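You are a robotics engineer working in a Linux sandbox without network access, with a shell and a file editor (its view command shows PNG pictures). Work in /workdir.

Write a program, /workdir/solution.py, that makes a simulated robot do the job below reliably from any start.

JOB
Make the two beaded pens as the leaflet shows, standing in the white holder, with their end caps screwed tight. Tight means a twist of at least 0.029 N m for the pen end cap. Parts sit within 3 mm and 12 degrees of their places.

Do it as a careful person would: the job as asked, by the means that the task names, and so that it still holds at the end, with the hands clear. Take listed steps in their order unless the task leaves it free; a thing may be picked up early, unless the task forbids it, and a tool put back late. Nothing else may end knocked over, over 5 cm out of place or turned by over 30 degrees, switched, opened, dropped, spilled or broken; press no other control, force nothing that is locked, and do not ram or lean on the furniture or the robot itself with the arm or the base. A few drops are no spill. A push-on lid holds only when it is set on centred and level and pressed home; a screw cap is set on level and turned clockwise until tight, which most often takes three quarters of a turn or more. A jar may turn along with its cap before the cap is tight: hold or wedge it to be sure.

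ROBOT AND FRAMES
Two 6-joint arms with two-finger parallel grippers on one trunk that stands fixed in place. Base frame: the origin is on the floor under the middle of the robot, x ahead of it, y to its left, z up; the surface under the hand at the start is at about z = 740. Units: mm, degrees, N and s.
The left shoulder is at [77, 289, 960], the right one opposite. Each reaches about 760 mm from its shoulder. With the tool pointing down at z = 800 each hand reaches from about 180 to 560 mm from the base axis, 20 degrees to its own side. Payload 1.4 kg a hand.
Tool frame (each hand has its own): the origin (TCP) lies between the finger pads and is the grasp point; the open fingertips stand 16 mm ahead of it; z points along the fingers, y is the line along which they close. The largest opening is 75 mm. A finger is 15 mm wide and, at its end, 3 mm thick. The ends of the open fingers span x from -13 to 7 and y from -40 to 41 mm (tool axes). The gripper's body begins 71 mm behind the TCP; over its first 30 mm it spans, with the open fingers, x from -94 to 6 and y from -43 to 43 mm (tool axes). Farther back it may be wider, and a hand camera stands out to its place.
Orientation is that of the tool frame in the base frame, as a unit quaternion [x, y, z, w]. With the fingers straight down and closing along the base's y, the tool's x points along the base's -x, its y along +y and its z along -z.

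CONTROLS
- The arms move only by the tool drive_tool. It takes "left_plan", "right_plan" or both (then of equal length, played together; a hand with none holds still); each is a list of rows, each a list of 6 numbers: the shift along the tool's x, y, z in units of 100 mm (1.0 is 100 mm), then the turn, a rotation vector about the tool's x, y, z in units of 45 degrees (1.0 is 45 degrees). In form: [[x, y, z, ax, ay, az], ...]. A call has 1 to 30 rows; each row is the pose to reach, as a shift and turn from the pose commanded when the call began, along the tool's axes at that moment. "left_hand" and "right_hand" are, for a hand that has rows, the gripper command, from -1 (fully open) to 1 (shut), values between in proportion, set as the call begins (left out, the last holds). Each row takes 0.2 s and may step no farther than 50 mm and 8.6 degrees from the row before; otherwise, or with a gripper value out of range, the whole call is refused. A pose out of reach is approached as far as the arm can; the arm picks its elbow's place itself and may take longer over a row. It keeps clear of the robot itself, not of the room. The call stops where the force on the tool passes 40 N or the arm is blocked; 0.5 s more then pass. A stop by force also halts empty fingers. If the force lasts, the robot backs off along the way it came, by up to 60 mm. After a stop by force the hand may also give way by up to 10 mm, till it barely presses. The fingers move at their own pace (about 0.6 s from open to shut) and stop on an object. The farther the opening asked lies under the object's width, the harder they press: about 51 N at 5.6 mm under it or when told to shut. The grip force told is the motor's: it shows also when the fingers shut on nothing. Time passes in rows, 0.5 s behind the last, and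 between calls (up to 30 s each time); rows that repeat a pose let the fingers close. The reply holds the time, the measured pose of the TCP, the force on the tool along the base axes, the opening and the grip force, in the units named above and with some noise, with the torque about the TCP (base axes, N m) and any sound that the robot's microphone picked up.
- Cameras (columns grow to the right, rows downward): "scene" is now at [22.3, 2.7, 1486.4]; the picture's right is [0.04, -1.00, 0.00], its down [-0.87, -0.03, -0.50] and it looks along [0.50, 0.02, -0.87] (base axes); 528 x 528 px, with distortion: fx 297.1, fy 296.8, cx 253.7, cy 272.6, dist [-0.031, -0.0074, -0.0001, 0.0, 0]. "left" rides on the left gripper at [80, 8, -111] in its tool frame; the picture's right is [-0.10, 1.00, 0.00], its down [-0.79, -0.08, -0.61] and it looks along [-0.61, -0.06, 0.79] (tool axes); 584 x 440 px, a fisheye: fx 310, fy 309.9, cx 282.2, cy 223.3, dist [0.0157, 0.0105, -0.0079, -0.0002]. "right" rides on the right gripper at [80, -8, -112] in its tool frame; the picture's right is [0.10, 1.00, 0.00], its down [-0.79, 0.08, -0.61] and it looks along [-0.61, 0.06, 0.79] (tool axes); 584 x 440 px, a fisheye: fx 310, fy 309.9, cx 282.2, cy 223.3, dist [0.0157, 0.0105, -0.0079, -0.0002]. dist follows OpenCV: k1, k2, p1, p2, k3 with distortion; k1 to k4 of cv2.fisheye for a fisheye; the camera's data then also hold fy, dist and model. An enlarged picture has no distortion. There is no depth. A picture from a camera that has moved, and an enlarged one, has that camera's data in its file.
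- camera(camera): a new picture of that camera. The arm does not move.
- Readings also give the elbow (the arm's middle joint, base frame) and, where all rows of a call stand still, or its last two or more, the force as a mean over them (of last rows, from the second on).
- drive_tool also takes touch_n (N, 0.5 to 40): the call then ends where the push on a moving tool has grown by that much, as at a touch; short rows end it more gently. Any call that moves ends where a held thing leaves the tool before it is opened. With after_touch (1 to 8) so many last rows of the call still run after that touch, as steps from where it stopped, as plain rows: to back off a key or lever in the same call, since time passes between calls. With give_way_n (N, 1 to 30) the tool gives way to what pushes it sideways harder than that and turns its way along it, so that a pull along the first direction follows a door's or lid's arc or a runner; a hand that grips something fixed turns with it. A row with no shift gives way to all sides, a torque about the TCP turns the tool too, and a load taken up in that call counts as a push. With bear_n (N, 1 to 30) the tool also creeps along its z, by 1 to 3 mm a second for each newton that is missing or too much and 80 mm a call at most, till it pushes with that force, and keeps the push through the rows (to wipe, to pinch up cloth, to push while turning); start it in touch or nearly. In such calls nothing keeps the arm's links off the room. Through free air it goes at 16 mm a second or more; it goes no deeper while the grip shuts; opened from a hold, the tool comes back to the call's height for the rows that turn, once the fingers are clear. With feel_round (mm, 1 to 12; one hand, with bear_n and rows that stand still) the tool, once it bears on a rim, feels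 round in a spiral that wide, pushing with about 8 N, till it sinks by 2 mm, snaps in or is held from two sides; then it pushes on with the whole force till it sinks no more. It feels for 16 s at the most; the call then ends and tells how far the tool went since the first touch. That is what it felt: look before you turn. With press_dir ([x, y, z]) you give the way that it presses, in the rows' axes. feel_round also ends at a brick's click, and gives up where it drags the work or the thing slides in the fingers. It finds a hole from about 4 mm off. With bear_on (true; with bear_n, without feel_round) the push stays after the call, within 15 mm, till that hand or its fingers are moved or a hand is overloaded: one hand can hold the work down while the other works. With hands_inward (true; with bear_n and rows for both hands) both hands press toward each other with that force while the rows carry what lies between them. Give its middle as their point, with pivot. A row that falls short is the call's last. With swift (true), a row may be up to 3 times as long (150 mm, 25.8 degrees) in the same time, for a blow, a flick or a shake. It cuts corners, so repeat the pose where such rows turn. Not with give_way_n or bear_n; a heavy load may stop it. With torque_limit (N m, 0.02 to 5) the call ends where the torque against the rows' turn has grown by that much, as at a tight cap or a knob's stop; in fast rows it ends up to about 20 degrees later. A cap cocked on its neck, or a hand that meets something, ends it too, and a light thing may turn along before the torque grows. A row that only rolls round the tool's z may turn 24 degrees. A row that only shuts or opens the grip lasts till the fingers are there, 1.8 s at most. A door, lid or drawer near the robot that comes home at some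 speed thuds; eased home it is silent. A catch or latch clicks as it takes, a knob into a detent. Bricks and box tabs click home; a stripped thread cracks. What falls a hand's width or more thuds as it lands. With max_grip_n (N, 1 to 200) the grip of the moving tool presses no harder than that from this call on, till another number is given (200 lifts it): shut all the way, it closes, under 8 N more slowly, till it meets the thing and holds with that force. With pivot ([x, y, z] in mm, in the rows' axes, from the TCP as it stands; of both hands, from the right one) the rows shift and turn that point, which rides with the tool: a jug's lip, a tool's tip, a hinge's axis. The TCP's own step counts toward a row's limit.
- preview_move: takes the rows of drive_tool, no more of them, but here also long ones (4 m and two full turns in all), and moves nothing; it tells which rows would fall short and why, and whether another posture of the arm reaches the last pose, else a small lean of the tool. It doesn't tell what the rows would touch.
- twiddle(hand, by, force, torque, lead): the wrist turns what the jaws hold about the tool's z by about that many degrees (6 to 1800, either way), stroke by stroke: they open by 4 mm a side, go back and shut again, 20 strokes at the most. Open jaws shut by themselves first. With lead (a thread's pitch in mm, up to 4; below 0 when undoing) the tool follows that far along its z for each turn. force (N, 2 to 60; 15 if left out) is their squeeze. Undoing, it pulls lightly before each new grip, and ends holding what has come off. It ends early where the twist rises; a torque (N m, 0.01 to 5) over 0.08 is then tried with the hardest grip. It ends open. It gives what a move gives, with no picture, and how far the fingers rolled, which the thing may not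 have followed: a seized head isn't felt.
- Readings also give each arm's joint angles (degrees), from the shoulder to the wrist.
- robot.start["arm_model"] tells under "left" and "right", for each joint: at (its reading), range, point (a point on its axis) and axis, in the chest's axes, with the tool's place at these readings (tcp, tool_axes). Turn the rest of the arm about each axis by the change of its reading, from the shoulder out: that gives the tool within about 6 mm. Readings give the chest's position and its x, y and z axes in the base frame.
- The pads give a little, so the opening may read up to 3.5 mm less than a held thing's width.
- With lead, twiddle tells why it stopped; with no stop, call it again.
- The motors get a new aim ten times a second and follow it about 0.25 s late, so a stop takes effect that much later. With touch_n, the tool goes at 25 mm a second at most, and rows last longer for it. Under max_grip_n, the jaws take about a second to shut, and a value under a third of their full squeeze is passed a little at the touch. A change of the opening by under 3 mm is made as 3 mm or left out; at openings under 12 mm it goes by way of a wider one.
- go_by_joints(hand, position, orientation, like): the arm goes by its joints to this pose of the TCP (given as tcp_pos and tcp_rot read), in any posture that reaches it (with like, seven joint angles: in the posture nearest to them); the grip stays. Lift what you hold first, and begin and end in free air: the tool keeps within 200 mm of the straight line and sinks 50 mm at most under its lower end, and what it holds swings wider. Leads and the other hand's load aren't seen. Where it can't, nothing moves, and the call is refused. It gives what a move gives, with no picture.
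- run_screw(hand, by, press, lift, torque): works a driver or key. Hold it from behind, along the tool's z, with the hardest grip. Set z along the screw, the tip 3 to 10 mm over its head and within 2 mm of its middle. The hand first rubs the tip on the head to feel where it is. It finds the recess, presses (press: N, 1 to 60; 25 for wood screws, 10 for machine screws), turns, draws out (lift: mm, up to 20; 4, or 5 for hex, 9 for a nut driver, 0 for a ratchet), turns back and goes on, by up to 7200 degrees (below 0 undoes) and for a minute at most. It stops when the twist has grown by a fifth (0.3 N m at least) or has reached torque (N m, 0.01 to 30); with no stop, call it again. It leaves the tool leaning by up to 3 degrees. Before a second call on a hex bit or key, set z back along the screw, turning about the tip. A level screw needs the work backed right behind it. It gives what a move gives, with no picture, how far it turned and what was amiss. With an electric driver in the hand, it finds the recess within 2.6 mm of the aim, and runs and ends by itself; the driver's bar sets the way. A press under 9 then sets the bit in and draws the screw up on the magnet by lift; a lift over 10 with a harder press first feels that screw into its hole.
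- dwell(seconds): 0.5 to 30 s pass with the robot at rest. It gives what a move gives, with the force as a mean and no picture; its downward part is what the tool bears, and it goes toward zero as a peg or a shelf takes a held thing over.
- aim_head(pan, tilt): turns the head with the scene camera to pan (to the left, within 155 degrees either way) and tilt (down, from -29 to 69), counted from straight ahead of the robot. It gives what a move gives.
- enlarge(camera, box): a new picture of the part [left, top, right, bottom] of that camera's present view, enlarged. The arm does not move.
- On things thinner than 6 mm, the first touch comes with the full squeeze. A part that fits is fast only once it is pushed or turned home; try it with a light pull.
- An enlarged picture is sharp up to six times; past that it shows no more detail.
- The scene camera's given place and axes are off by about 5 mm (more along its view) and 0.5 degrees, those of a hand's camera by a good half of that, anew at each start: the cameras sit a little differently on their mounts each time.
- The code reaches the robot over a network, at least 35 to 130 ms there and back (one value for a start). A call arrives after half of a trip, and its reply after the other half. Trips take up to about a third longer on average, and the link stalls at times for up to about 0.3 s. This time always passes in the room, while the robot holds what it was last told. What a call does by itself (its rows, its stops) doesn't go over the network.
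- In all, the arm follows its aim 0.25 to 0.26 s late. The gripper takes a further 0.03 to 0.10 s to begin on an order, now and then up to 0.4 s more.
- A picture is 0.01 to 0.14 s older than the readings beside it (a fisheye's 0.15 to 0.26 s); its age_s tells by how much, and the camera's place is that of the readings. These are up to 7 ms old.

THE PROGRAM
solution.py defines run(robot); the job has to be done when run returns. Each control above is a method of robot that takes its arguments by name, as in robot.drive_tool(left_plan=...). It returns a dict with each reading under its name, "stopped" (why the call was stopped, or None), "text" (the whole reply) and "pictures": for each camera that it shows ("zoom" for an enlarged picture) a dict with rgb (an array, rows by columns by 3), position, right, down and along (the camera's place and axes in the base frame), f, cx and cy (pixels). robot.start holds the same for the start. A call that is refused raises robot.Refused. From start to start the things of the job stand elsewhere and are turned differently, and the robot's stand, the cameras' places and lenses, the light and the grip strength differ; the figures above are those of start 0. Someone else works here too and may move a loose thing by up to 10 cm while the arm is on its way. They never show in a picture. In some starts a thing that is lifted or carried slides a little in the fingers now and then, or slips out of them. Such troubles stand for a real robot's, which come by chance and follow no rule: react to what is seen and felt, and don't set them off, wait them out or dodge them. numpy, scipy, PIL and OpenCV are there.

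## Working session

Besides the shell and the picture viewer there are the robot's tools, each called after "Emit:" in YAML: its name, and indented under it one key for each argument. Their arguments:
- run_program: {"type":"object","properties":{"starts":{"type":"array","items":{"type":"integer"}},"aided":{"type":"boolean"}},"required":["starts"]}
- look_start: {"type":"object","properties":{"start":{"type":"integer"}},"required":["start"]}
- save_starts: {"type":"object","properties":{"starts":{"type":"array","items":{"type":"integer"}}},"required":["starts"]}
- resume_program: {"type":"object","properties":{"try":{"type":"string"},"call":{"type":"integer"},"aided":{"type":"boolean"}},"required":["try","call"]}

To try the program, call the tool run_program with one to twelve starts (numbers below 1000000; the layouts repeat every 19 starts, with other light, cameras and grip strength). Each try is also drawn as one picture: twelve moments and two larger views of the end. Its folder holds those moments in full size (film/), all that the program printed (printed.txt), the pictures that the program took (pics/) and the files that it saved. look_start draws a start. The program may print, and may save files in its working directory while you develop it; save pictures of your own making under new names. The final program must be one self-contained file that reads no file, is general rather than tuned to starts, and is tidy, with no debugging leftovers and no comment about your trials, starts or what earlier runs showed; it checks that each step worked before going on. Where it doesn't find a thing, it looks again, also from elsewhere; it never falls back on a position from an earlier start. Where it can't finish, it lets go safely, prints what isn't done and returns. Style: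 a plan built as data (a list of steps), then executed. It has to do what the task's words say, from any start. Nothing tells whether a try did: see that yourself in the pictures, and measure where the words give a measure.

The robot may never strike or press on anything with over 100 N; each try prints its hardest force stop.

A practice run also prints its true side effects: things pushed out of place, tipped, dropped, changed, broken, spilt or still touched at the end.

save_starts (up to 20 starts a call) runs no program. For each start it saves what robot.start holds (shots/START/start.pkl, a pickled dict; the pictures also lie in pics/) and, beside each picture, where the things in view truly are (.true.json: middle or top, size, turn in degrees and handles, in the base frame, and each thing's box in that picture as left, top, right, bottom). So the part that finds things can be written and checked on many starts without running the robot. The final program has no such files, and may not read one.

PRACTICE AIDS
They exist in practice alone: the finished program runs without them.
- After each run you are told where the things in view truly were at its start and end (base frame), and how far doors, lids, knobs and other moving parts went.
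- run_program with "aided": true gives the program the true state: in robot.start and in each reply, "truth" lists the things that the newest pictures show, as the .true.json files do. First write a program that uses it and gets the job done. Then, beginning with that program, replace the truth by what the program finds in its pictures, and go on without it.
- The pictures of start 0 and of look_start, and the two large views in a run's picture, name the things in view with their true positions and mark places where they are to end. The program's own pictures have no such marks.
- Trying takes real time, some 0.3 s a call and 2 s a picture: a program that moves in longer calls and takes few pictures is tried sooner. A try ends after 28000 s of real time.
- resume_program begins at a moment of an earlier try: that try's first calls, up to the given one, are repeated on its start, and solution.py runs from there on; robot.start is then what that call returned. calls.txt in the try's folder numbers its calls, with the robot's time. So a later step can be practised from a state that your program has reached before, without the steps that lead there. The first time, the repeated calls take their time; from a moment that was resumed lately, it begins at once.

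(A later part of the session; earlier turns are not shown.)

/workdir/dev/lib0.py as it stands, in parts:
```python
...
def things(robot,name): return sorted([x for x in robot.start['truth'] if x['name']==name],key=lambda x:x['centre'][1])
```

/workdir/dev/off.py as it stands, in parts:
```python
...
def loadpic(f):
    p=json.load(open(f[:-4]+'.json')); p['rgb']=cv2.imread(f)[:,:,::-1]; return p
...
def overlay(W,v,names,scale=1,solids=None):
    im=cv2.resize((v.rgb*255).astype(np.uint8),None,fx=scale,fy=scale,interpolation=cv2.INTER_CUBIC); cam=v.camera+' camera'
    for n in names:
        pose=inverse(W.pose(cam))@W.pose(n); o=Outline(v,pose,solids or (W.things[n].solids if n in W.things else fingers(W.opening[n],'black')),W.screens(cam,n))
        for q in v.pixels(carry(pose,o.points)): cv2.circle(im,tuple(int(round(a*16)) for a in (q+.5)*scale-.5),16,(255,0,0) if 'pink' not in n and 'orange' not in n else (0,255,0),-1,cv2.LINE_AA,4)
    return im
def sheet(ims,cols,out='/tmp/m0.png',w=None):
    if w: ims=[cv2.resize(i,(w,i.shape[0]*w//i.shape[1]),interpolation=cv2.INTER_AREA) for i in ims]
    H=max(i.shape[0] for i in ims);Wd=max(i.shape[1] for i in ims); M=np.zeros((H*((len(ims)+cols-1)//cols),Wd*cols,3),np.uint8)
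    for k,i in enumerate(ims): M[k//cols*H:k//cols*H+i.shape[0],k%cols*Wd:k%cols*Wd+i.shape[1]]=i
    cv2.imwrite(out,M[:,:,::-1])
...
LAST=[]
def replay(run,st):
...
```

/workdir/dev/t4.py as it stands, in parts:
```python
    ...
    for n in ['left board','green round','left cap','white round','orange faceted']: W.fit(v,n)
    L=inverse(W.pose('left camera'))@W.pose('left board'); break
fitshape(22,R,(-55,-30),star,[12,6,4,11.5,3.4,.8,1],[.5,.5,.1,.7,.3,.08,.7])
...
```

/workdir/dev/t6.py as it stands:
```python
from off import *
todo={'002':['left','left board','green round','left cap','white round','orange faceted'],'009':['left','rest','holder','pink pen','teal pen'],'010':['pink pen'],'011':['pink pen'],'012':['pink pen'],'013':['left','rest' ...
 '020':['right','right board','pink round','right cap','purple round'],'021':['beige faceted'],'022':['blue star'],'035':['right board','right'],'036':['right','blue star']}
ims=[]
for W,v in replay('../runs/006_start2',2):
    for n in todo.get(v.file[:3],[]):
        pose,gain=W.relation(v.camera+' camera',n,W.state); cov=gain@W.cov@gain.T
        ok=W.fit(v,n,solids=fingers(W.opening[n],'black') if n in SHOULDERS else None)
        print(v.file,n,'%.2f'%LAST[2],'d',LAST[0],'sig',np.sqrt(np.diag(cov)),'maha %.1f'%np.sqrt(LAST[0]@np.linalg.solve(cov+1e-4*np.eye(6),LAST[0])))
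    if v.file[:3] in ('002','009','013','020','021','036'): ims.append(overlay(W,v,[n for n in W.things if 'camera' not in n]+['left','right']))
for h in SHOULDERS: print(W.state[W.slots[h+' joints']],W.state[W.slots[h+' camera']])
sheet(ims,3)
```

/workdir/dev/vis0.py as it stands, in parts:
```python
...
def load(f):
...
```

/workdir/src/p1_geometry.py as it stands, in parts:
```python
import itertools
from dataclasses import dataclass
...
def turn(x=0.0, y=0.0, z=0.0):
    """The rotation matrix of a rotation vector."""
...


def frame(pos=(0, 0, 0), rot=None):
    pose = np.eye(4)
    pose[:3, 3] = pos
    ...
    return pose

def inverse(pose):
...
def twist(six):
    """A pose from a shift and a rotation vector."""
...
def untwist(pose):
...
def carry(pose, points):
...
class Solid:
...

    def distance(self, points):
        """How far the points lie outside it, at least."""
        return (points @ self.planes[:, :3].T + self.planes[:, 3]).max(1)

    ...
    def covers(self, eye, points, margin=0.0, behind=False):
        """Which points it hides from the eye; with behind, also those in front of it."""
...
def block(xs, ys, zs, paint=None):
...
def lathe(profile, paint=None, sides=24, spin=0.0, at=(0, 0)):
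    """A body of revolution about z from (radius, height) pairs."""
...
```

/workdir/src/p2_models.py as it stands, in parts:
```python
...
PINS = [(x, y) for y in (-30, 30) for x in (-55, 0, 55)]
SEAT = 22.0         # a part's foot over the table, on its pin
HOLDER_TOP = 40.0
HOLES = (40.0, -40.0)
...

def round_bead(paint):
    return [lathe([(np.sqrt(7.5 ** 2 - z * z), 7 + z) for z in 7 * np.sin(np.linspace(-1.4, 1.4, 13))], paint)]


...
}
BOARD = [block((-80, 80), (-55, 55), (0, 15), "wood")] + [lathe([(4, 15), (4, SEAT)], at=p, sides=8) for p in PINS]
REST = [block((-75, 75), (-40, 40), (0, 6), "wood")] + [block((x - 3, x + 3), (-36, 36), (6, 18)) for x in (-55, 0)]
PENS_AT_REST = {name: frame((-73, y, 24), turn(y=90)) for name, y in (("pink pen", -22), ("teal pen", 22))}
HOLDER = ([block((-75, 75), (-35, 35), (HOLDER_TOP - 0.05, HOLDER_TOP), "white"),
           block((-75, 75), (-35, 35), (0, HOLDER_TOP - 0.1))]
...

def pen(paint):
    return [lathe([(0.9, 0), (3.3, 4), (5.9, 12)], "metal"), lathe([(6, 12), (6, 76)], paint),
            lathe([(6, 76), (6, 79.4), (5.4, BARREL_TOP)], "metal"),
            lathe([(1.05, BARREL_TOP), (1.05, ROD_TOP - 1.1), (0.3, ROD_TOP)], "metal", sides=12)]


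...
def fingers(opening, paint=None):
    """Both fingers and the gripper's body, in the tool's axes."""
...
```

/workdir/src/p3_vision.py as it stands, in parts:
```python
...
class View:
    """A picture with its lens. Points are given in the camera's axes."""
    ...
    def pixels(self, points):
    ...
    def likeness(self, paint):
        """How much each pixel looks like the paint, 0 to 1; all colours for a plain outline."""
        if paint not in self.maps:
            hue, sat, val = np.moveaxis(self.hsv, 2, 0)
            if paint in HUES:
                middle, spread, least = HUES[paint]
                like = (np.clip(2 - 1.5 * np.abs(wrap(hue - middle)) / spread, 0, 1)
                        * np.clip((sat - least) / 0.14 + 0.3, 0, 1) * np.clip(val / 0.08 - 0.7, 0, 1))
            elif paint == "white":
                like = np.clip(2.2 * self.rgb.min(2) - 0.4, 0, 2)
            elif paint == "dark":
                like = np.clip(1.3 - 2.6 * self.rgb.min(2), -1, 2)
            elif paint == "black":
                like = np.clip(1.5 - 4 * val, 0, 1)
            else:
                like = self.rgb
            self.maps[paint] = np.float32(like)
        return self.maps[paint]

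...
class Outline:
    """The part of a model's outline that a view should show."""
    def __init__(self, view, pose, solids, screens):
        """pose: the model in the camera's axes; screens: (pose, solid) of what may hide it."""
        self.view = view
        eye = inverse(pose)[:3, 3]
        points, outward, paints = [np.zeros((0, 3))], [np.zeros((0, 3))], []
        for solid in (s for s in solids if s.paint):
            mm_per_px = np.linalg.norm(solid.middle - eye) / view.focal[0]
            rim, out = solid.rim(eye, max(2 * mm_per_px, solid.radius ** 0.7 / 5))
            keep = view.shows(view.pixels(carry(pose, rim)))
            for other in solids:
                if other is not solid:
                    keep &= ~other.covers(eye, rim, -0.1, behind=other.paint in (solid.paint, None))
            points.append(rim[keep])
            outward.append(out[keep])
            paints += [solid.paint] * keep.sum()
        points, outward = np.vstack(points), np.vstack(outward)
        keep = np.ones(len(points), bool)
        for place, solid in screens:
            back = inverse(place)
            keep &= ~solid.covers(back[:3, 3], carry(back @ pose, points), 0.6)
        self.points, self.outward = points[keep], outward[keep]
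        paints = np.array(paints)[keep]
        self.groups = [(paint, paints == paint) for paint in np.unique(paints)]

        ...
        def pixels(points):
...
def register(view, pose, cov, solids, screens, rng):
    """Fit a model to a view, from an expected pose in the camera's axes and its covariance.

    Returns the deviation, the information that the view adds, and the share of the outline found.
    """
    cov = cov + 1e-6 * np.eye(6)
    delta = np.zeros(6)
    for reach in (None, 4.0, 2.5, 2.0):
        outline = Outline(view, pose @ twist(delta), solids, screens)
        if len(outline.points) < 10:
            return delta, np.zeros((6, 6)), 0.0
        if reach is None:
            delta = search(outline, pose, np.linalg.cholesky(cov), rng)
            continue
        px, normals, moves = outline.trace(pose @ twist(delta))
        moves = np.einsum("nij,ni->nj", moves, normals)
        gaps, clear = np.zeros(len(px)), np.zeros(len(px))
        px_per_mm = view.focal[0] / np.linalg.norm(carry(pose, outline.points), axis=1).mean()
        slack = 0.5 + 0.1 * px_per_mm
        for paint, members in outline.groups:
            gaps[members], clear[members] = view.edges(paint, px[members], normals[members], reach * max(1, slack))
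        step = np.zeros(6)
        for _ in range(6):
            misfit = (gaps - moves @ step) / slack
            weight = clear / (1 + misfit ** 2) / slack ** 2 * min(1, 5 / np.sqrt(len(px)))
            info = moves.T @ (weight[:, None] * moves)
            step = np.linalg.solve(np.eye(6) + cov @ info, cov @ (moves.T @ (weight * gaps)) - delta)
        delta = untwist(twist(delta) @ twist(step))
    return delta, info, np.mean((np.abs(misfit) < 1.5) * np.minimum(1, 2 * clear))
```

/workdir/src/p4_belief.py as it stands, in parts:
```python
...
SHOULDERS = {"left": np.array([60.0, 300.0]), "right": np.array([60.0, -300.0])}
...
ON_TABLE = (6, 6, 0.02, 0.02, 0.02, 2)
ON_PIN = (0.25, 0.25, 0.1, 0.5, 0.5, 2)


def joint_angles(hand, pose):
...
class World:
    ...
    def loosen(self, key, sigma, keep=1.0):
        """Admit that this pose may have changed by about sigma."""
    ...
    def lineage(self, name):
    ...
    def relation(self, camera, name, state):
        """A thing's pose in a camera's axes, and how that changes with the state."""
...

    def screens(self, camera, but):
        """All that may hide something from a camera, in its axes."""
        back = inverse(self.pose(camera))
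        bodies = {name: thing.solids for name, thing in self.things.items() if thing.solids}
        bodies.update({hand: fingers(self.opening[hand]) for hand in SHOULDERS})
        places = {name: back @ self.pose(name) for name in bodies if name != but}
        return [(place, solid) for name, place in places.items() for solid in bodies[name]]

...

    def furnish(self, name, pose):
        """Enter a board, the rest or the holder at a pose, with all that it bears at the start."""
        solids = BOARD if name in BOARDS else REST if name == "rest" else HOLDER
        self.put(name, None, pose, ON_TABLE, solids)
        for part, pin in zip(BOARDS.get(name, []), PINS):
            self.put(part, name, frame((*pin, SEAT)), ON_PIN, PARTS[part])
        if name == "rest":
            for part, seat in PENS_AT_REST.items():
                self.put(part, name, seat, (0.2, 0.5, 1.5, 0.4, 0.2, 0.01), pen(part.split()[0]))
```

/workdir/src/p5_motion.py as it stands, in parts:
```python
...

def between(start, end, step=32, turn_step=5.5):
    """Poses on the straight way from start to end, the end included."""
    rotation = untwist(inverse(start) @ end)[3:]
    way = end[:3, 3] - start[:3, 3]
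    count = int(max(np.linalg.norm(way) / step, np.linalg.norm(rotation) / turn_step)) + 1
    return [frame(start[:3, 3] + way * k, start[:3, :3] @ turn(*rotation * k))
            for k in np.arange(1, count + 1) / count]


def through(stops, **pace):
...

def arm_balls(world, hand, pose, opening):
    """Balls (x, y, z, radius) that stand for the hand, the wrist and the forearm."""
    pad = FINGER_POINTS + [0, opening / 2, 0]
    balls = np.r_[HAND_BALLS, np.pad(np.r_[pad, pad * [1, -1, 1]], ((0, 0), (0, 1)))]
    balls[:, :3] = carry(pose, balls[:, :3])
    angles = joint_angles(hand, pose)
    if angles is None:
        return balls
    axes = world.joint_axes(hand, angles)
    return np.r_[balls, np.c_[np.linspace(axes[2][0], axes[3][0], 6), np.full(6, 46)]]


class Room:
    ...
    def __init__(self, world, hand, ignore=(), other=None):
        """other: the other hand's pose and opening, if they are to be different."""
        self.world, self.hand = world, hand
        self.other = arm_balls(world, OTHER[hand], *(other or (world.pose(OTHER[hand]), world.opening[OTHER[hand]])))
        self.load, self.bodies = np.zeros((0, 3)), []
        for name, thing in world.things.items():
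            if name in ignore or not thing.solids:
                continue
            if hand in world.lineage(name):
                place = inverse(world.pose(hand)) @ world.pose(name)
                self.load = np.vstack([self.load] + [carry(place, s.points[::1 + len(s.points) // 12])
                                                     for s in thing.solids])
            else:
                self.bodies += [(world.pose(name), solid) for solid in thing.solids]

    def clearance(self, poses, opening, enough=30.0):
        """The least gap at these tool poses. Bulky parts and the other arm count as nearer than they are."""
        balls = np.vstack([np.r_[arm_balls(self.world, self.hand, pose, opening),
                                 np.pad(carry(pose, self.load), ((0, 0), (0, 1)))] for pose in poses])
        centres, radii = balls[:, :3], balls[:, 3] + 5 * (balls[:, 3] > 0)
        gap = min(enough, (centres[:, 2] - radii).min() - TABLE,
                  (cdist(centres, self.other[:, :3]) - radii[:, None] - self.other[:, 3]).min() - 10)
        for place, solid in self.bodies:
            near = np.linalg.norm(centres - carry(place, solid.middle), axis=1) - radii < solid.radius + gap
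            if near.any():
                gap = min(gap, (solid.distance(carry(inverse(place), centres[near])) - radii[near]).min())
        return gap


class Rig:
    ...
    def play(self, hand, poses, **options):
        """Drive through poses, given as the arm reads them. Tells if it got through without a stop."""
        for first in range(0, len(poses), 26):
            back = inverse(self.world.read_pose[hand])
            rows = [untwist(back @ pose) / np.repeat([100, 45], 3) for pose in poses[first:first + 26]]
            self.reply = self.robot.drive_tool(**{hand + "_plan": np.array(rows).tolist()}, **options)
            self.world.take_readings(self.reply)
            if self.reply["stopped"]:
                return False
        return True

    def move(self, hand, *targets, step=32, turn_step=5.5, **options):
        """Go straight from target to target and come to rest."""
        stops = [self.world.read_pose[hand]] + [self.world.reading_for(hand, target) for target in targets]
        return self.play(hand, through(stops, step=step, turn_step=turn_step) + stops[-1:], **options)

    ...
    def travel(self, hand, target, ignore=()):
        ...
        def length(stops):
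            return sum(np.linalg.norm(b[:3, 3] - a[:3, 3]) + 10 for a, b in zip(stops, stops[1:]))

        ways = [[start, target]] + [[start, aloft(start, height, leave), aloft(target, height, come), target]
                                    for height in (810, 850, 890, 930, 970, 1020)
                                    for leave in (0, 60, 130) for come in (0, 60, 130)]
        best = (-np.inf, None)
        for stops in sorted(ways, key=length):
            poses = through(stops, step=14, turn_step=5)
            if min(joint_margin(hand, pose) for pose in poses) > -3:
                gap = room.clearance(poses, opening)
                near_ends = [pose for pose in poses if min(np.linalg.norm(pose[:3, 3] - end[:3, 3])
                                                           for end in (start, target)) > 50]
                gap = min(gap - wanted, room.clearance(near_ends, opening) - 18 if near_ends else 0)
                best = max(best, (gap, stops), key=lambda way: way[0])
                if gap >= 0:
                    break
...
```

View /tmp/m0.png

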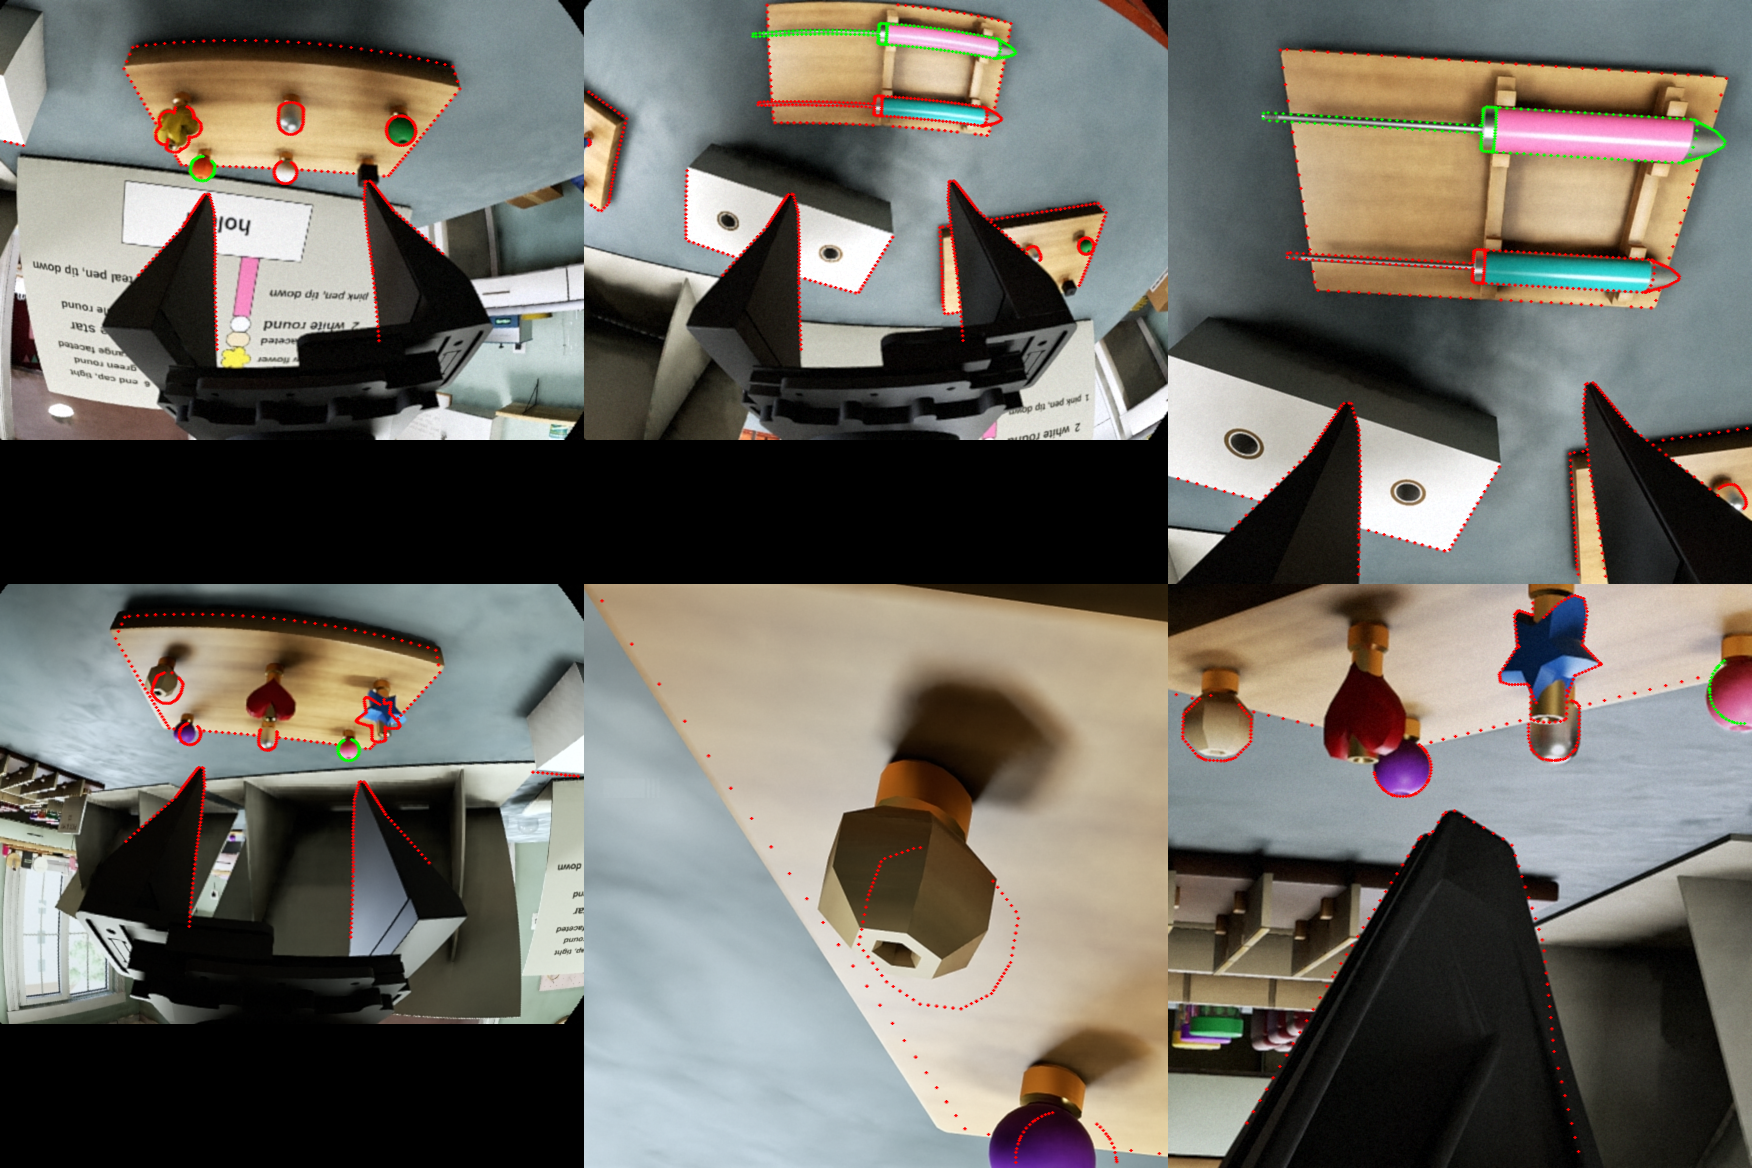

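```bash
cd /workdir; python3 - <<'EOF'
s=open('src/p3_vision.py').read()
s=s.replace("behind=other.paint in (solid.paint, None))","behind=other.paint == solid.paint)")
s=s.replace('''                        * np.clip((sat - least) / 0.14 + 0.3, 0, 1) * np.clip(val / 0.08 - 0.7, 0, 1))
''','''                        * np.clip((sat - least) / 0.14 + 0.3, 0, 1) * np.clip(val / 0.08 - 0.7, 0, 1))
                if paint == "wood":
                    like = like * np.clip(1.6 * val - 0.2, 0, 2)
''')
s=s.replace("min(1, 5 / np.sqrt(len(px)))","2 / np.sqrt(len(px))")
s=s.replace('''    Returns the deviation, the information that the view adds, and the share of the outline found.
    """
    cov = cov + 1e-6 * np.eye(6)
''','''    Returns the deviation, the information that the view adds, and the share of the outline found.
    """
''')
open('src/p3_vision.py','w').write(s)

s=open('src/p1_geometry.py').read()
s=s.replace('''    def distance(self''','''    def placed(self, pose):
        """The same body in other axes."""
        other = copy.copy(self)
        other.points, other.middle = carry(pose, self.points), carry(pose, self.middle)
        other.planes = self.planes @ inverse(pose)
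        return other

    def distance(self''').replace("import itertools","import copy\nimport itertools")
open('src/p1_geometry.py','w').write(s)

s=open('src/p2_models.py').read()
s=s.replace('''BOARD = [block((-80, 80), (-55, 55), (0, 15), "wood")] + [lathe([(4, 15), (4, SEAT)], at=p, sides=8) for p in PINS]
REST = [block((-75, 75), (-40, 40), (0, 6), "wood")] + [block((x - 3, x + 3), (-36, 36), (6, 18)) for x in (-55, 0)]
''','''BOARD = slab(80, 55, 15, "wood") + [lathe([(4, 15), (4, SEAT)], at=pin, sides=8) for pin in PINS]
REST = slab(75, 40, 6, "wood") + [block((x - 3, x + 3), (-36, 36), (6, 18)) for x in (-55, 0)]
''')
a=s.index("HOLDER = (["); b=s.index("def pen(")
s=s[:a]+'''HOLDER = slab(75, 35, HOLDER_TOP, "white") + [lathe([(8.9, HOLDER_TOP + 0.1), (8.9, HOLDER_TOP + 0.15)], "dark",
                                                    at=(x, 0)) for x in HOLES]


'''+s[b:]
s=s.replace('''def round_bead(''','''def slab(x, y, height, paint):
    """A block of which only the top face is looked for."""
    return [block((-x, x), (-y, y), (height - 0.05, height), paint), block((-x, x), (-y, y), (0, height - 0.1))]


def round_bead(''')
open('src/p2_models.py','w').write(s)

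s=open('src/p4_belief.py').read()
a=s.index("    def screens("); b=s.index("    def furnish(")
s=s[:a]+'''    def solids(self, name):
        return fingers(self.opening[name], "black") if name in SHOULDERS else self.things[name].solids

    def bodies(self, names, base):
        """The solids of these things, in the axes of another."""
        back = inverse(self.pose(base))
        return [solid.placed(place) for name in names for place in [back @ self.pose(name)]
                for solid in self.solids(name)]

    def fit(self, view, name, least=0.45, whole=False):
        """Find a thing in a view near where it is expected, and learn from it. Tells if it is there.

        With whole, all that it bears is fitted with it as one piece.
        """
        camera, everything = view.camera + " camera", [*self.things, *SHOULDERS]
        names = [other for other in everything if other == name or whole and name in self.lineage(other)]
        pose, gain = self.relation(camera, name, self.state)
        wide = 1.5 * gain @ self.cov @ gain.T + np.diag(np.square(NUDGE))
        delta, info, found = register(view, pose, wide, self.bodies(names, name),
                                      self.bodies([n for n in everything if n not in names], camera), self.rng)
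        if found < least:
            return False
        evidence = (pose @ twist(delta), info, np.linalg.solve(wide, delta))
        state, cov, surprise = self.weigh(camera, name, *evidence)
        if surprise > 25:
            for key in set(self.lineage(camera)) ^ set(self.lineage(name)):
                if key in SHOULDERS or key == name:
                    self.loosen(key, NUDGE)
            state, cov, _ = self.weigh(camera, name, *evidence)
        self.state, self.cov = state, cov
        return True

    def weigh(self, camera, name, seen, info, pull):
        """The state and covariance after seeing a thing at a pose, and how unlikely that was."""
        state = self.state
        for _ in range(3):
            pose, gain = self.relation(camera, name, state)
            spread = self.cov @ gain.T
            cov = gain @ spread
            miss = untwist(inverse(seen) @ pose) + gain @ (self.state - state)
            step = np.linalg.solve(np.eye(6) + info @ cov, pull - info @ miss)
            state = self.state + spread @ step
        miss = miss + cov @ step
        left = self.cov - spread @ np.linalg.solve(np.eye(6) + info @ cov, info) @ spread.T
        return state, (left + left.T) / 2, step @ cov @ step + miss @ info @ miss

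'''+s[b:]
s=s.replace('''ON_PIN = (0.25, 0.25, 0.1, 0.5, 0.5, 2)
''','''ON_PIN = (0.25, 0.25, 0.1, 0.5, 0.5, 2)
NUDGE = (0.9, 0.9, 0.9, 0.3, 0.3, 0.3)
''')
open('src/p4_belief.py','w').write(s)

s=open('src/p3_vision.py').read()
s=s.replace('''screens: (pose, solid) of what may hide it."""''','''screens: what may hide it, in the camera's axes."""''')
s=s.replace('''        for place, solid in screens:
            back = inverse(place)
            keep &= ~solid.covers(back[:3, 3], carry(back @ pose, points), 0.6)
''','''        for solid in screens:
            keep &= ~solid.covers(np.zeros(3), carry(pose, points), 0.6)
''')
open('src/p3_vision.py','w').write(s)

s=open('src/p5_motion.py').read()
s=s.replace('''                self.bodies += [(world.pose(name), solid) for solid in thing.solids]''','''                self.bodies += [solid.placed(place) for place in [world.pose(name)] for solid in thing.solids]''')
s=s.replace('''        for place, solid in self.bodies:
            near = np.linalg.norm(centres - carry(place, solid.middle), axis=1) - radii < solid.radius + gap
            if near.any():
                gap = min(gap, (solid.distance(carry(inverse(place), centres[near])) - radii[near]).min())''','''        for solid in self.bodies:
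            near = np.linalg.norm(centres - solid.middle, axis=1) - radii < solid.radius + gap
            if near.any():
                gap = min(gap, (solid.distance(centres[near]) - radii[near]).min())''')
open('src/p5_motion.py','w').write(s)

s=open('dev/off.py').read()
s=s.replace("""o=Outline(v,pose,solids or (W.things[n].solids if n in W.things else fingers(W.opening[n],'black')),W.screens(cam,n))""","""o=Outline(v,pose,W.solids(n),W.bodies([m for m in [*W.things,*SHOULDERS] if m!=n],cam))""")
open('dev/off.py','w').write(s)
s=open('dev/t6.py').read()
s=s.replace("ok=W.fit(v,n,solids=fingers(W.opening[n],'black') if n in SHOULDERS else None)","t=time.time(); ok=W.fit(v,n,whole=n in ('rest','left board','right board')); t=time.time()-t").replace("print(v.file,n,","print(v.file,n,'%.2fs'%t,")
open('dev/t6.py','w').write(s)
EOF
cd dev; python3 t6.py
```

```text
002_left.png left 0.06s 0.93 d [-1.55  2.45 -2.47 -0.11 -0.01  0.02] sig [3.2  2.61 3.54 0.3  0.3  0.3 ] maha 1.5
002_left.png left board 0.16s 0.86 d [-6.28 -3.17  0.05  0.44  6.01 -6.49] sig [15.02 13.22 10.46  2.43  3.66  4.39] maha 2.0
002_left.png green round 0.05s 0.96 d [-0.48  0.12 -0.69  0.02 -0.06 -0.02] sig [0.28 0.43 0.27 0.54 0.53 2.01] maha 3.1
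002_left.png left cap 0.05s 0.85 d [0.05 0.34 0.03 0.02 0.09 0.04] sig [0.28 0.36 0.21 0.53 0.52 2.01] maha 1.2
002_left.png white round 0.05s 0.98 d [ 0.09 -0.06  0.15  0.01  0.   -0.05] sig [0.29 0.36 0.23 0.53 0.52 2.01] maha 0.7
002_left.png orange faceted 0.05s 0.95 d [ 0.09  0.   -0.4  -0.03  0.05 -0.81] sig [0.28 0.39 0.25 0.53 0.52 2.01] maha 1.9
009_left.png left 0.04s 0.96 d [0.03 0.01 0.06 0.05 0.07 0.01] sig [0.2  0.15 0.44 0.19 0.24 0.25] maha 0.5
009_left.png rest 0.09s 0.72 d [ 3.85 -0.29  0.78  0.11 -1.12  0.58] sig [2.52 2.58 2.7  0.79 0.93 0.94] maha 1.8
009_left.png holder 0.07s 1.00 d [-0.5   0.21 -0.87  0.06 -0.35 -0.23] sig [1.02 0.74 0.94 0.39 0.41 0.43] maha 1.7
009_left.png pink pen 0.06s 0.71 d [ 0.62  0.06 -0.2  -0.02  0.07  0.05] sig [0.67 0.54 1.51 0.42 0.32 0.23] maha 1.3
009_left.png teal pen 0.06s 0.65 d [ 0.24  0.06 -0.13  0.38  0.1   0.02] sig [0.57 0.53 1.51 0.42 0.31 0.23] maha 1.2
010_zoom.png pink pen 0.07s 0.73 d [0.23 0.27 0.05 0.17 0.07 0.02] sig [0.55 0.2  0.22 0.13 0.3  0.23] maha 1.5
011_zoom.png pink pen 0.06s 0.81 d [-0.1   0.01 -0.4   0.11  0.07  0.02] sig [0.43 0.06 0.18 0.08 0.29 0.22] maha 4.8
012_zoom.png pink pen 0.05s 0.69 d [-0.25 -0.05  0.24  0.04 -0.12 -0.02] sig [0.27 0.05 0.05 0.05 0.26 0.21] maha 5.3
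013_zoom.png left 0.04s 0.96 d [-0.19  0.19  0.32  0.    0.15  0.01] sig [0.14 0.12 0.31 0.17 0.21 0.23] maha 3.7
013_zoom.png rest 0.10s 0.87 d [ 0.   -0.01  1.29  0.34  0.06  0.01] sig [0.17 0.13 0.25 0.2  0.19 0.11] maha 7.0
013_zoom.png holder 0.07s 1.00 d [ 0.34 -0.57 -0.48  0.2  -0.1   0.  ] sig [0.17 0.23 0.29 0.13 0.16 0.2 ] maha 3.5
013_zoom.png pink pen 0.07s 0.79 d [-0.35 -0.14  0.    0.06  0.06  0.  ] sig [0.23 0.05 0.05 0.03 0.18 0.12] maha 7.6
013_zoom.png teal pen 0.07s 0.74 d [-0.07  0.11 -0.14 -0.37 -0.05  0.  ] sig [0.3  0.22 0.2  0.16 0.24 0.12] maha 5.2
015_left.png holder 0.07s 0.98 d [ 0.38  3.4   1.88  0.4  -0.13 -0.08] sig [1.98 2.39 1.61 0.65 0.72 0.71] maha 1.9
015_left.png rest 0.06s 1.00 d [-0.14 -1.33  0.83 -0.2   0.1  -0.13] sig [0.49 0.5  1.22 0.39 0.41 0.25] maha 6.0
015_left.png left board 0.10s 0.83 d [ 0.49  1.36 -0.94 -0.04 -0.1  -0.61] sig [0.88 0.94 1.64 0.32 0.37 0.36] maha 2.4
016_zoom.png holder 0.09s 0.98 d [-0.22 -2.54  1.85  0.03 -0.16 -0.28] sig [0.26 0.29 0.35 0.23 0.14 0.15] maha 15.8
020_right.png right 0.05s 0.52 d [-2.05 -0.21 -2.58 -0.2  -0.09  0.18] sig [3.2  2.61 3.53 0.3  0.3  0.3 ] maha 1.5
020_right.png right board 0.14s 0.84 d [ 5.38 -4.19 -5.5  -2.27  0.27 -0.53] sig [15.86 11.94  8.76  2.26  3.92  4.27] maha 1.4
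020_right.png pink round 0.04s 0.98 d [-0.07  0.06  0.06  0.   -0.01 -0.05] sig [0.29 0.44 0.28 0.54 0.53 2.01] maha 0.4
020_right.png right cap 0.05s 0.93 d [ 0.04  0.31  0.41  0.   -0.03  0.  ] sig [0.28 0.37 0.21 0.53 0.52 2.01] maha 2.6
020_right.png purple round 0.04s 0.93 d [ 0.18  0.09 -0.49 -0.    0.04 -0.01] sig [0.28 0.41 0.26 0.53 0.52 2.01] maha 2.1
021_zoom.png beige faceted 0.06s 0.79 d [-0.62 -1.02  1.1  -0.02 -0.24 -2.8 ] sig [0.3  0.39 0.27 0.53 0.52 2.01] maha 4.7
022_zoom.png blue star 0.07s 0.80 d [ 0.13 -0.63  0.35  0.12  0.09 -0.18] sig [0.29 0.38 0.24 0.52 0.52 2.01] maha 1.9
035_left.png right board 0.11s 0.77 d [-1.91  4.18  1.28  0.63  0.55  0.31] sig [3.06 2.94 3.81 0.71 0.71 0.74] maha 1.9
035_left.png right 0.06s 0.71 d [ 0.49  0.28  1.96  0.18  0.67 -0.2 ] sig [2.   2.09 2.11 0.88 0.85 0.95] maha 1.4
036_zoom.png right 0.06s 0.53 d [-0.32 -0.42  0.59  0.07  0.2  -0.57] sig [0.32 2.04 0.74 0.84 0.61 0.81] maha 2.5
036_zoom.png blue star 0.07s 0.85 d [-0.59  0.58 -0.11  0.    0.03 -0.34] sig [0.88 0.96 0.47 0.49 0.36 0.92] maha 2.0
[-1.18 -0.74  1.23 -0.58 -0.86  7.73] [-2.38 -2.62  0.94 -0.05 -0.12 -0.07]
[ 1.   -0.56  0.47 -0.62  1.86 -0.62] [ 0.7  -2.91  0.55  0.06 -0.09 -0.16]
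```

```bash
cd /workdir/dev; sed -i "s/in ('002','009','013','020','021','036')/in ('015','016','013','020','009','002')/" t6.py; python3 t6.py >/dev/null; python3 - <<'EOF'
from off import *
v=View('left',loadpic('../runs/006_start2/pics/015_left.png'))
M=cv2.imread('/tmp/m0.png')[:,:,::-1]
sheet([M[:584,584*2:],M[584:,:584],M[584:,584:584*2]],3)
EOF
```

```text
(no output)
```

View /tmp/m0.png

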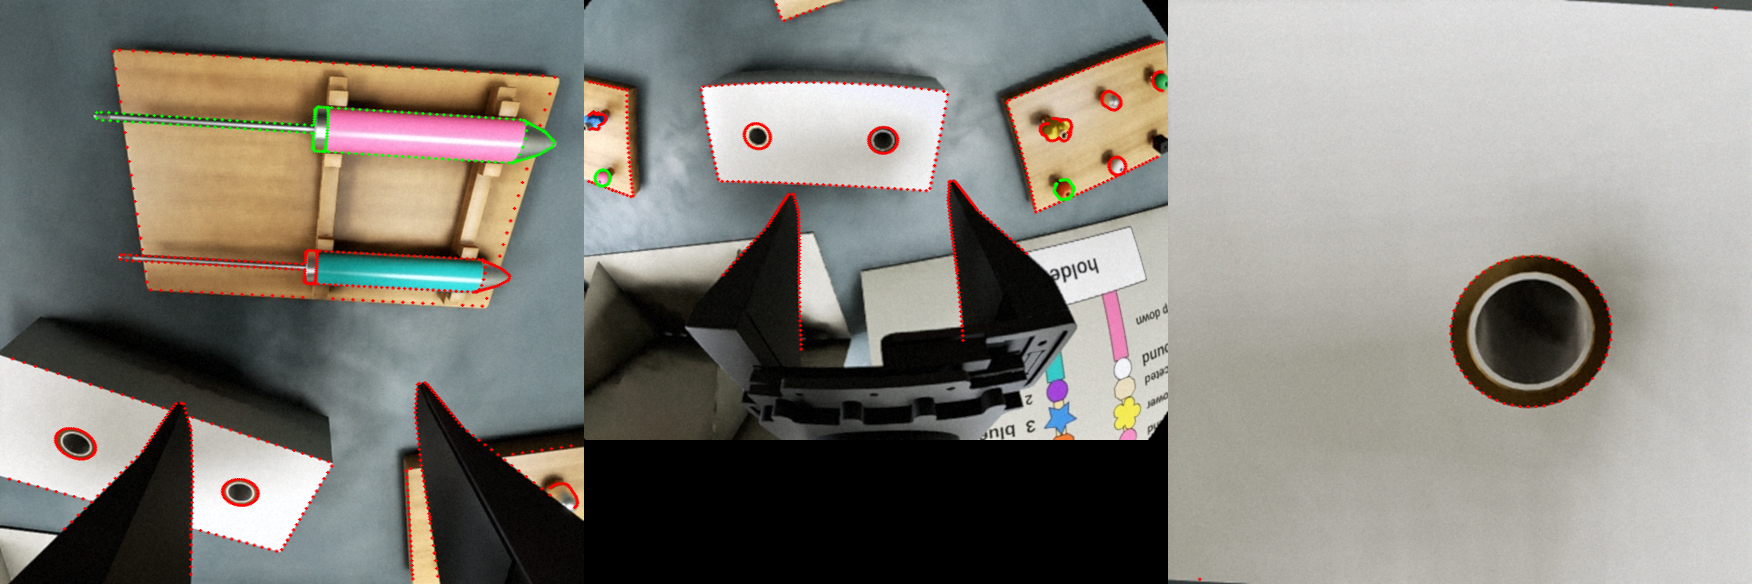

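```bash
cd /workdir; python3 - <<'EOF'
s=open('src/p3_vision.py').read()
a=s.index("        step = np.zeros(6)\n        for _ in range(6):"); b=s.index("        delta = untwist(twist(delta) @ twist(step))")
s=s[:a]+'''        swell = np.array([members * (0.25 + 0.07 * px_per_mm) for _, members in outline.groups]).T
        step, misfit = np.zeros(6), gaps / slack
        for _ in range(6):
            weight = np.diag(clear / (1 + misfit ** 2) / slack ** 2 * 2 / np.sqrt(len(px)))
            bias = np.linalg.solve(np.eye(swell.shape[1]) + swell.T @ weight @ swell, swell.T @ weight)
            weight = weight - weight @ swell @ bias  # each paint's outline may be a little too wide or narrow
            info = moves.T @ weight @ moves
            step = np.linalg.solve(np.eye(6) + cov @ info, cov @ (moves.T @ weight @ gaps) - delta)
            misfit = gaps - moves @ step
            misfit = (misfit - swell @ bias @ misfit) / slack
'''+s[b:]
open('src/p3_vision.py','w').write(s)
s=open('src/p2_models.py').read()
s=s.replace("[(8.9, HOLDER_TOP + 0.1), (8.9, HOLDER_TOP + 0.15)]","[(9, HOLDER_TOP + 0.1), (9, HOLDER_TOP + 0.15)]")
open('src/p2_models.py','w').write(s)
EOF
cd dev; python3 t6.py
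```

```text
002_left.png left 0.05s 0.93 d [-1.55  2.45 -2.6  -0.11 -0.02  0.03] sig [3.2  2.61 3.54 0.3  0.3  0.3 ] maha 1.5
002_left.png left board 0.18s 0.89 d [-6.31 -3.3   0.1   0.5   5.98 -6.48] sig [15.02 13.23 10.47  2.43  3.66  4.39] maha 2.0
002_left.png green round 0.05s 0.96 d [-0.23 -0.14 -0.37  0.01 -0.03 -0.06] sig [0.28 0.44 0.28 0.54 0.52 2.01] maha 2.0
002_left.png left cap 0.05s 0.84 d [0.02 0.21 0.11 0.01 0.08 0.  ] sig [0.28 0.37 0.21 0.54 0.52 2.01] maha 1.1
002_left.png white round 0.04s 1.00 d [ 0.14 -0.01  0.04  0.    0.01 -0.02] sig [0.29 0.37 0.26 0.54 0.52 2.01] maha 0.5
002_left.png orange faceted 0.04s 0.98 d [ 0.02 -0.08 -0.36 -0.03  0.03 -0.97] sig [0.28 0.4  0.27 0.53 0.52 2.01] maha 1.7
009_left.png left 0.05s 0.96 d [0.02 0.01 0.11 0.05 0.06 0.01] sig [0.2  0.15 0.79 0.19 0.24 0.25] maha 0.4
009_left.png rest 0.11s 0.74 d [ 3.71 -0.12  0.51  0.   -0.94  0.55] sig [2.52 2.59 2.7  0.79 0.93 0.94] maha 1.6
009_left.png holder 0.07s 1.00 d [-0.68  0.08 -0.54  0.   -0.24 -0.18] sig [1.02 0.74 0.98 0.39 0.41 0.43] maha 1.3
009_left.png pink pen 0.06s 0.81 d [ 0.37 -0.05 -0.21 -0.06  0.07  0.04] sig [0.72 0.54 1.51 0.42 0.32 0.27] maha 0.8
009_left.png teal pen 0.06s 0.68 d [0.4  0.02 0.02 0.25 0.07 0.02] sig [0.59 0.53 1.51 0.42 0.31 0.27] maha 1.1
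010_zoom.png pink pen 0.07s 0.73 d [0.13 0.28 0.27 0.18 0.05 0.01] sig [0.59 0.19 0.22 0.13 0.3  0.27] maha 2.1
011_zoom.png pink pen 0.06s 0.95 d [-0.04  0.05 -0.3   0.14  0.22  0.04] sig [0.46 0.06 0.18 0.07 0.29 0.25] maha 3.6
012_zoom.png pink pen 0.05s 1.00 d [-0.16 -0.07  0.2  -0.02 -0.09 -0.02] sig [0.31 0.05 0.06 0.04 0.28 0.24] maha 4.0
013_zoom.png left 0.05s 0.96 d [-0.19  0.2   0.18  0.01  0.12  0.02] sig [0.14 0.12 0.54 0.17 0.21 0.23] maha 3.8
013_zoom.png rest 0.13s 0.84 d [ 0.04 -0.04  1.17  0.38 -0.02 -0.04] sig [0.18 0.13 0.28 0.23 0.19 0.1 ] maha 5.4
013_zoom.png holder 0.07s 1.00 d [ 0.35 -0.63 -0.55  0.24 -0.05  0.02] sig [0.17 0.29 0.38 0.16 0.17 0.21] maha 3.4
013_zoom.png pink pen 0.07s 0.88 d [-0.46 -0.12 -0.01  0.11  0.05 -0.  ] sig [0.27 0.04 0.05 0.03 0.2  0.15] maha 10.0
013_zoom.png teal pen 0.07s 0.77 d [-0.18  0.05 -0.19 -0.34 -0.07  0.  ] sig [0.32 0.23 0.21 0.16 0.24 0.15] maha 4.7
015_left.png holder 0.07s 0.98 d [ 0.29  3.42  1.68  0.57  0.06 -0.24] sig [1.98 2.4  1.61 0.65 0.72 0.72] maha 1.7
015_left.png rest 0.06s 1.00 d [ 0.14 -1.36  0.91 -0.18  0.09 -0.11] sig [0.5  0.52 1.22 0.41 0.41 0.24] maha 5.8
015_left.png left board 0.10s 0.82 d [ 0.42  1.28 -0.61 -0.07 -0.03 -0.59] sig [0.88 0.95 1.68 0.36 0.38 0.36] maha 2.1
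016_zoom.png holder 0.09s 0.98 d [-0.14 -2.81  1.35  0.08 -0.1  -0.23] sig [0.26 0.31 0.46 0.26 0.17 0.16] maha 15.7
020_right.png right 0.05s 0.52 d [-2.06 -0.21 -2.59 -0.2  -0.1   0.17] sig [3.2  2.61 3.53 0.3  0.3  0.3 ] maha 1.5
020_right.png right board 0.15s 0.85 d [ 5.39 -4.21 -5.4  -2.23  0.27 -0.54] sig [15.86 11.94  8.77  2.26  3.92  4.27] maha 1.4
020_right.png pink round 0.04s 1.00 d [-0.05  0.    0.01  0.   -0.   -0.05] sig [0.29 0.44 0.3  0.54 0.53 2.01] maha 0.2
020_right.png right cap 0.04s 0.93 d [ 0.03  0.23  0.37  0.01 -0.04  0.01] sig [0.28 0.37 0.22 0.53 0.52 2.01] maha 2.1
020_right.png purple round 0.04s 0.95 d [ 0.05 -0.09 -0.43  0.    0.02  0.02] sig [0.28 0.41 0.27 0.53 0.52 2.01] maha 1.9
021_zoom.png beige faceted 0.06s 0.87 d [-0.36 -0.35  0.61  0.04 -0.18 -2.59] sig [0.3  0.39 0.27 0.53 0.52 2.01] maha 2.8
022_zoom.png blue star 0.07s 0.81 d [-0.08 -0.35  0.17  0.01  0.01  0.01] sig [0.29 0.38 0.25 0.52 0.52 2.01] maha 1.1
035_left.png right board 0.11s 0.76 d [-1.56  4.29  1.96  0.73  0.45  0.26] sig [3.06 2.94 3.82 0.71 0.71 0.74] maha 1.9
035_left.png right 0.07s 0.71 d [ 0.35  0.24  1.92  0.16  0.65 -0.22] sig [2.01 2.13 2.17 0.88 0.85 0.95] maha 1.4
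036_zoom.png right 0.06s 0.53 d [-0.29 -0.35  0.65  0.07  0.22 -0.45] sig [0.37 2.09 0.81 0.84 0.61 0.83] maha 2.4
036_zoom.png blue star 0.07s 0.88 d [-0.45  0.61 -0.01  0.02  0.07 -0.34] sig [0.92 0.99 0.48 0.51 0.36 0.92] maha 1.8
[-1.22 -0.73  1.17 -0.52 -0.96  7.65] [-2.41 -2.65  1.05 -0.03 -0.11 -0.07]
[ 0.96 -0.53  0.43 -0.57  1.79 -0.6 ] [ 0.69 -2.79  0.43  0.06 -0.09 -0.15]
```

```bash
cd /workdir/dev; cat > t7.py <<'EOF'
from off import *
todo={'002':['left','left board'],'009':['left','rest','holder'],'015':['holder','rest','left board'],'016':['holder']}
z=View('left',loadpic('../runs/006_start2/pics/016_zoom.png'))
def ring(W,v): return v.pixels(carry(inverse(W.pose('left camera'))@W.pose('holder'),(40,0,40)))
for W,v in replay('../runs/006_start2',2):
    for n in todo.get(v.file[:3],[]):
        if v.file[:3]>'014': print(' before',ring(W,z),W.read_pose['left'][:3,3],v.read_pose[:3,3])
        ok=W.fit(v,n,whole=n!='left'); print(v.file,n,LAST[2],LAST[0],ring(W,z))
    if v.file[:3]=='015': a=overlay(W,v,['holder'],4)[200:900,400:1600]
sheet([a],1)
EOF
python3 t7.py
```

```text
002_left.png left 0.9310344827586207 [-1.55  2.45 -2.6  -0.11 -0.02  0.03] [-2412.28   199.24]
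002_left.png left board 0.889262312983425 [-6.31 -3.3   0.1   0.5   5.98 -6.48] [-2747.82  -355.05]
009_left.png left 0.9588702876267458 [0.03 0.01 0.11 0.05 0.06 0.01] [ 97.52 934.62]
009_left.png rest 0.7426636568848759 [ 3.76 -0.2   0.57 -0.01 -0.97  0.58] [ 84.28 939.56]
009_left.png holder 1.0 [-0.67  0.08 -0.56  0.01 -0.24 -0.18] [ 78.86 936.15]
 before [359.38 322.54] [498.28 108.79 849.83] [421.1 133.8 960.6]
015_left.png holder 0.9755953493556668 [ 0.46  3.21  1.75  0.54  0.08 -0.29] [366.1  306.45]
 before [366.1  306.45] [498.28 108.79 849.83] [421.1 133.8 960.6]
015_left.png rest 1.0 [ 0.34 -1.54  1.   -0.22  0.09 -0.11] [366.24 306.05]
 before [366.24 306.05] [498.28 108.79 849.83] [421.1 133.8 960.6]
015_left.png left board 0.8139556238045336 [ 0.51  1.41 -0.36 -0.07  0.01 -0.6 ] [366.19 306.57]
 before [366.05 301.77] [498.66 108.69 849.96] [421.3 133.7 960.6]
016_zoom.png holder 0.984375 [-0.12 -2.8   1.37  0.07 -0.1  -0.23] [362.21 332.82]
```

```bash
cd /workdir; grep -h age_s runs/006_start2/pics/01[0-6]*.json | tr -d '\n' | cut -c1-600; python3 - <<'EOF'
import json,glob
print([(f[-13:-5],json.load(open(f)).get('age_s')) for f in sorted(glob.glob('/workdir/runs/006_start2/pics/0[01]*.json')) if 'true' not in f])
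s=open('/workdir/src/p5_motion.py').read()
a=s.index("def between("); b=s.index("def arm_balls(")
s=s[:a]+'''def through(stops, step, turn_step, eased=False):
    """Poses on the straight ways from stop to stop; eased ways start and end slowly."""
    poses = []
    for start, end in zip(stops, stops[1:]):
        rotation, way = untwist(inverse(start) @ end)[3:], end[:3, 3] - start[:3, 3]
        count = int(max(np.linalg.norm(way) / step, np.linalg.norm(rotation) / turn_step) * (1 + 0.6 * eased)) + 1
        shares = np.arange(1, count + 1) / count
        poses += [frame(start[:3, 3] + way * k, start[:3, :3] @ turn(*rotation * k))
                  for k in (np.sin(shares * np.pi / 2) ** 2 if eased else shares)]
    return poses


'''+s[b:]
s=s.replace('''    def move(self, hand, *targets, step=32, turn_step=5.5, **options):''','''    def move(self, hand, *targets, step=45, turn_step=7.5, rest=2, **options):''')
s=s.replace("through(stops, step=step, turn_step=turn_step) + stops[-1:], **options)","through(stops, step, turn_step, eased=True) + stops[-1:] * rest, **options)")
s=s.replace("through(stops, step=14, turn_step=5)","through(stops, 14, 5)")
s=s.replace("rows = [untwist(back @ pose) / np.repeat([100, 45], 3) for pose in poses[first:first + 26]]","rows = [untwist(back @ pose) / np.repeat([100, 45], 3) for pose in poses[first:first + 22]]").replace("range(0, len(poses), 26)","range(0, len(poses), 22)")
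open('/workdir/src/p5_motion.py','w').write(s)
EOF
```

```text
{"position": [334.6, 130.1, 947.0], "right": [-0.0237, 0.9997, -0.002], "down": [0.7861, 0.0199, 0.6178], "along": [0.6176, 0.0131, -0.7864], "f": 1127.8, "cx": -136.2, "cy": 1068.0, "age_s": 0.195}{"position": [334.6, 130.1, 947.0], "right": [-0.0237, 0.9997, -0.002], "down": [0.7861, 0.0199, 0.6178], "along": [0.6176, 0.0131, -0.7864], "f": 1299.3, "cx": 313.6, "cy": 1138.2, "age_s": 0.199}{"position": [334.6, 130.1, 947.0], "right": [-0.0237, 0.9997, -0.002], "down": [0.7861, 0.0199, 0.6178], "along": [0.6176, 0.0131, -0.7864], "f": 1094.8, "cx": 771.1, "cy": 1056.3, "age_s": 0.192}{"positi
[('000_left', 0.182), ('00_right', 0.192), ('00_scene', 0.02), ('002_left', 0.174), ('003_zoom', 0.178), ('004_zoom', 0.181), ('005_zoom', 0.185), ('006_zoom', 0.178), ('009_left', 0.202), ('010_zoom', 0.195), ('011_zoom', 0.199), ('012_zoom', 0.192), ('013_zoom', 0.185), ('015_left', 0.191), ('016_zoom', 0.181)]
```

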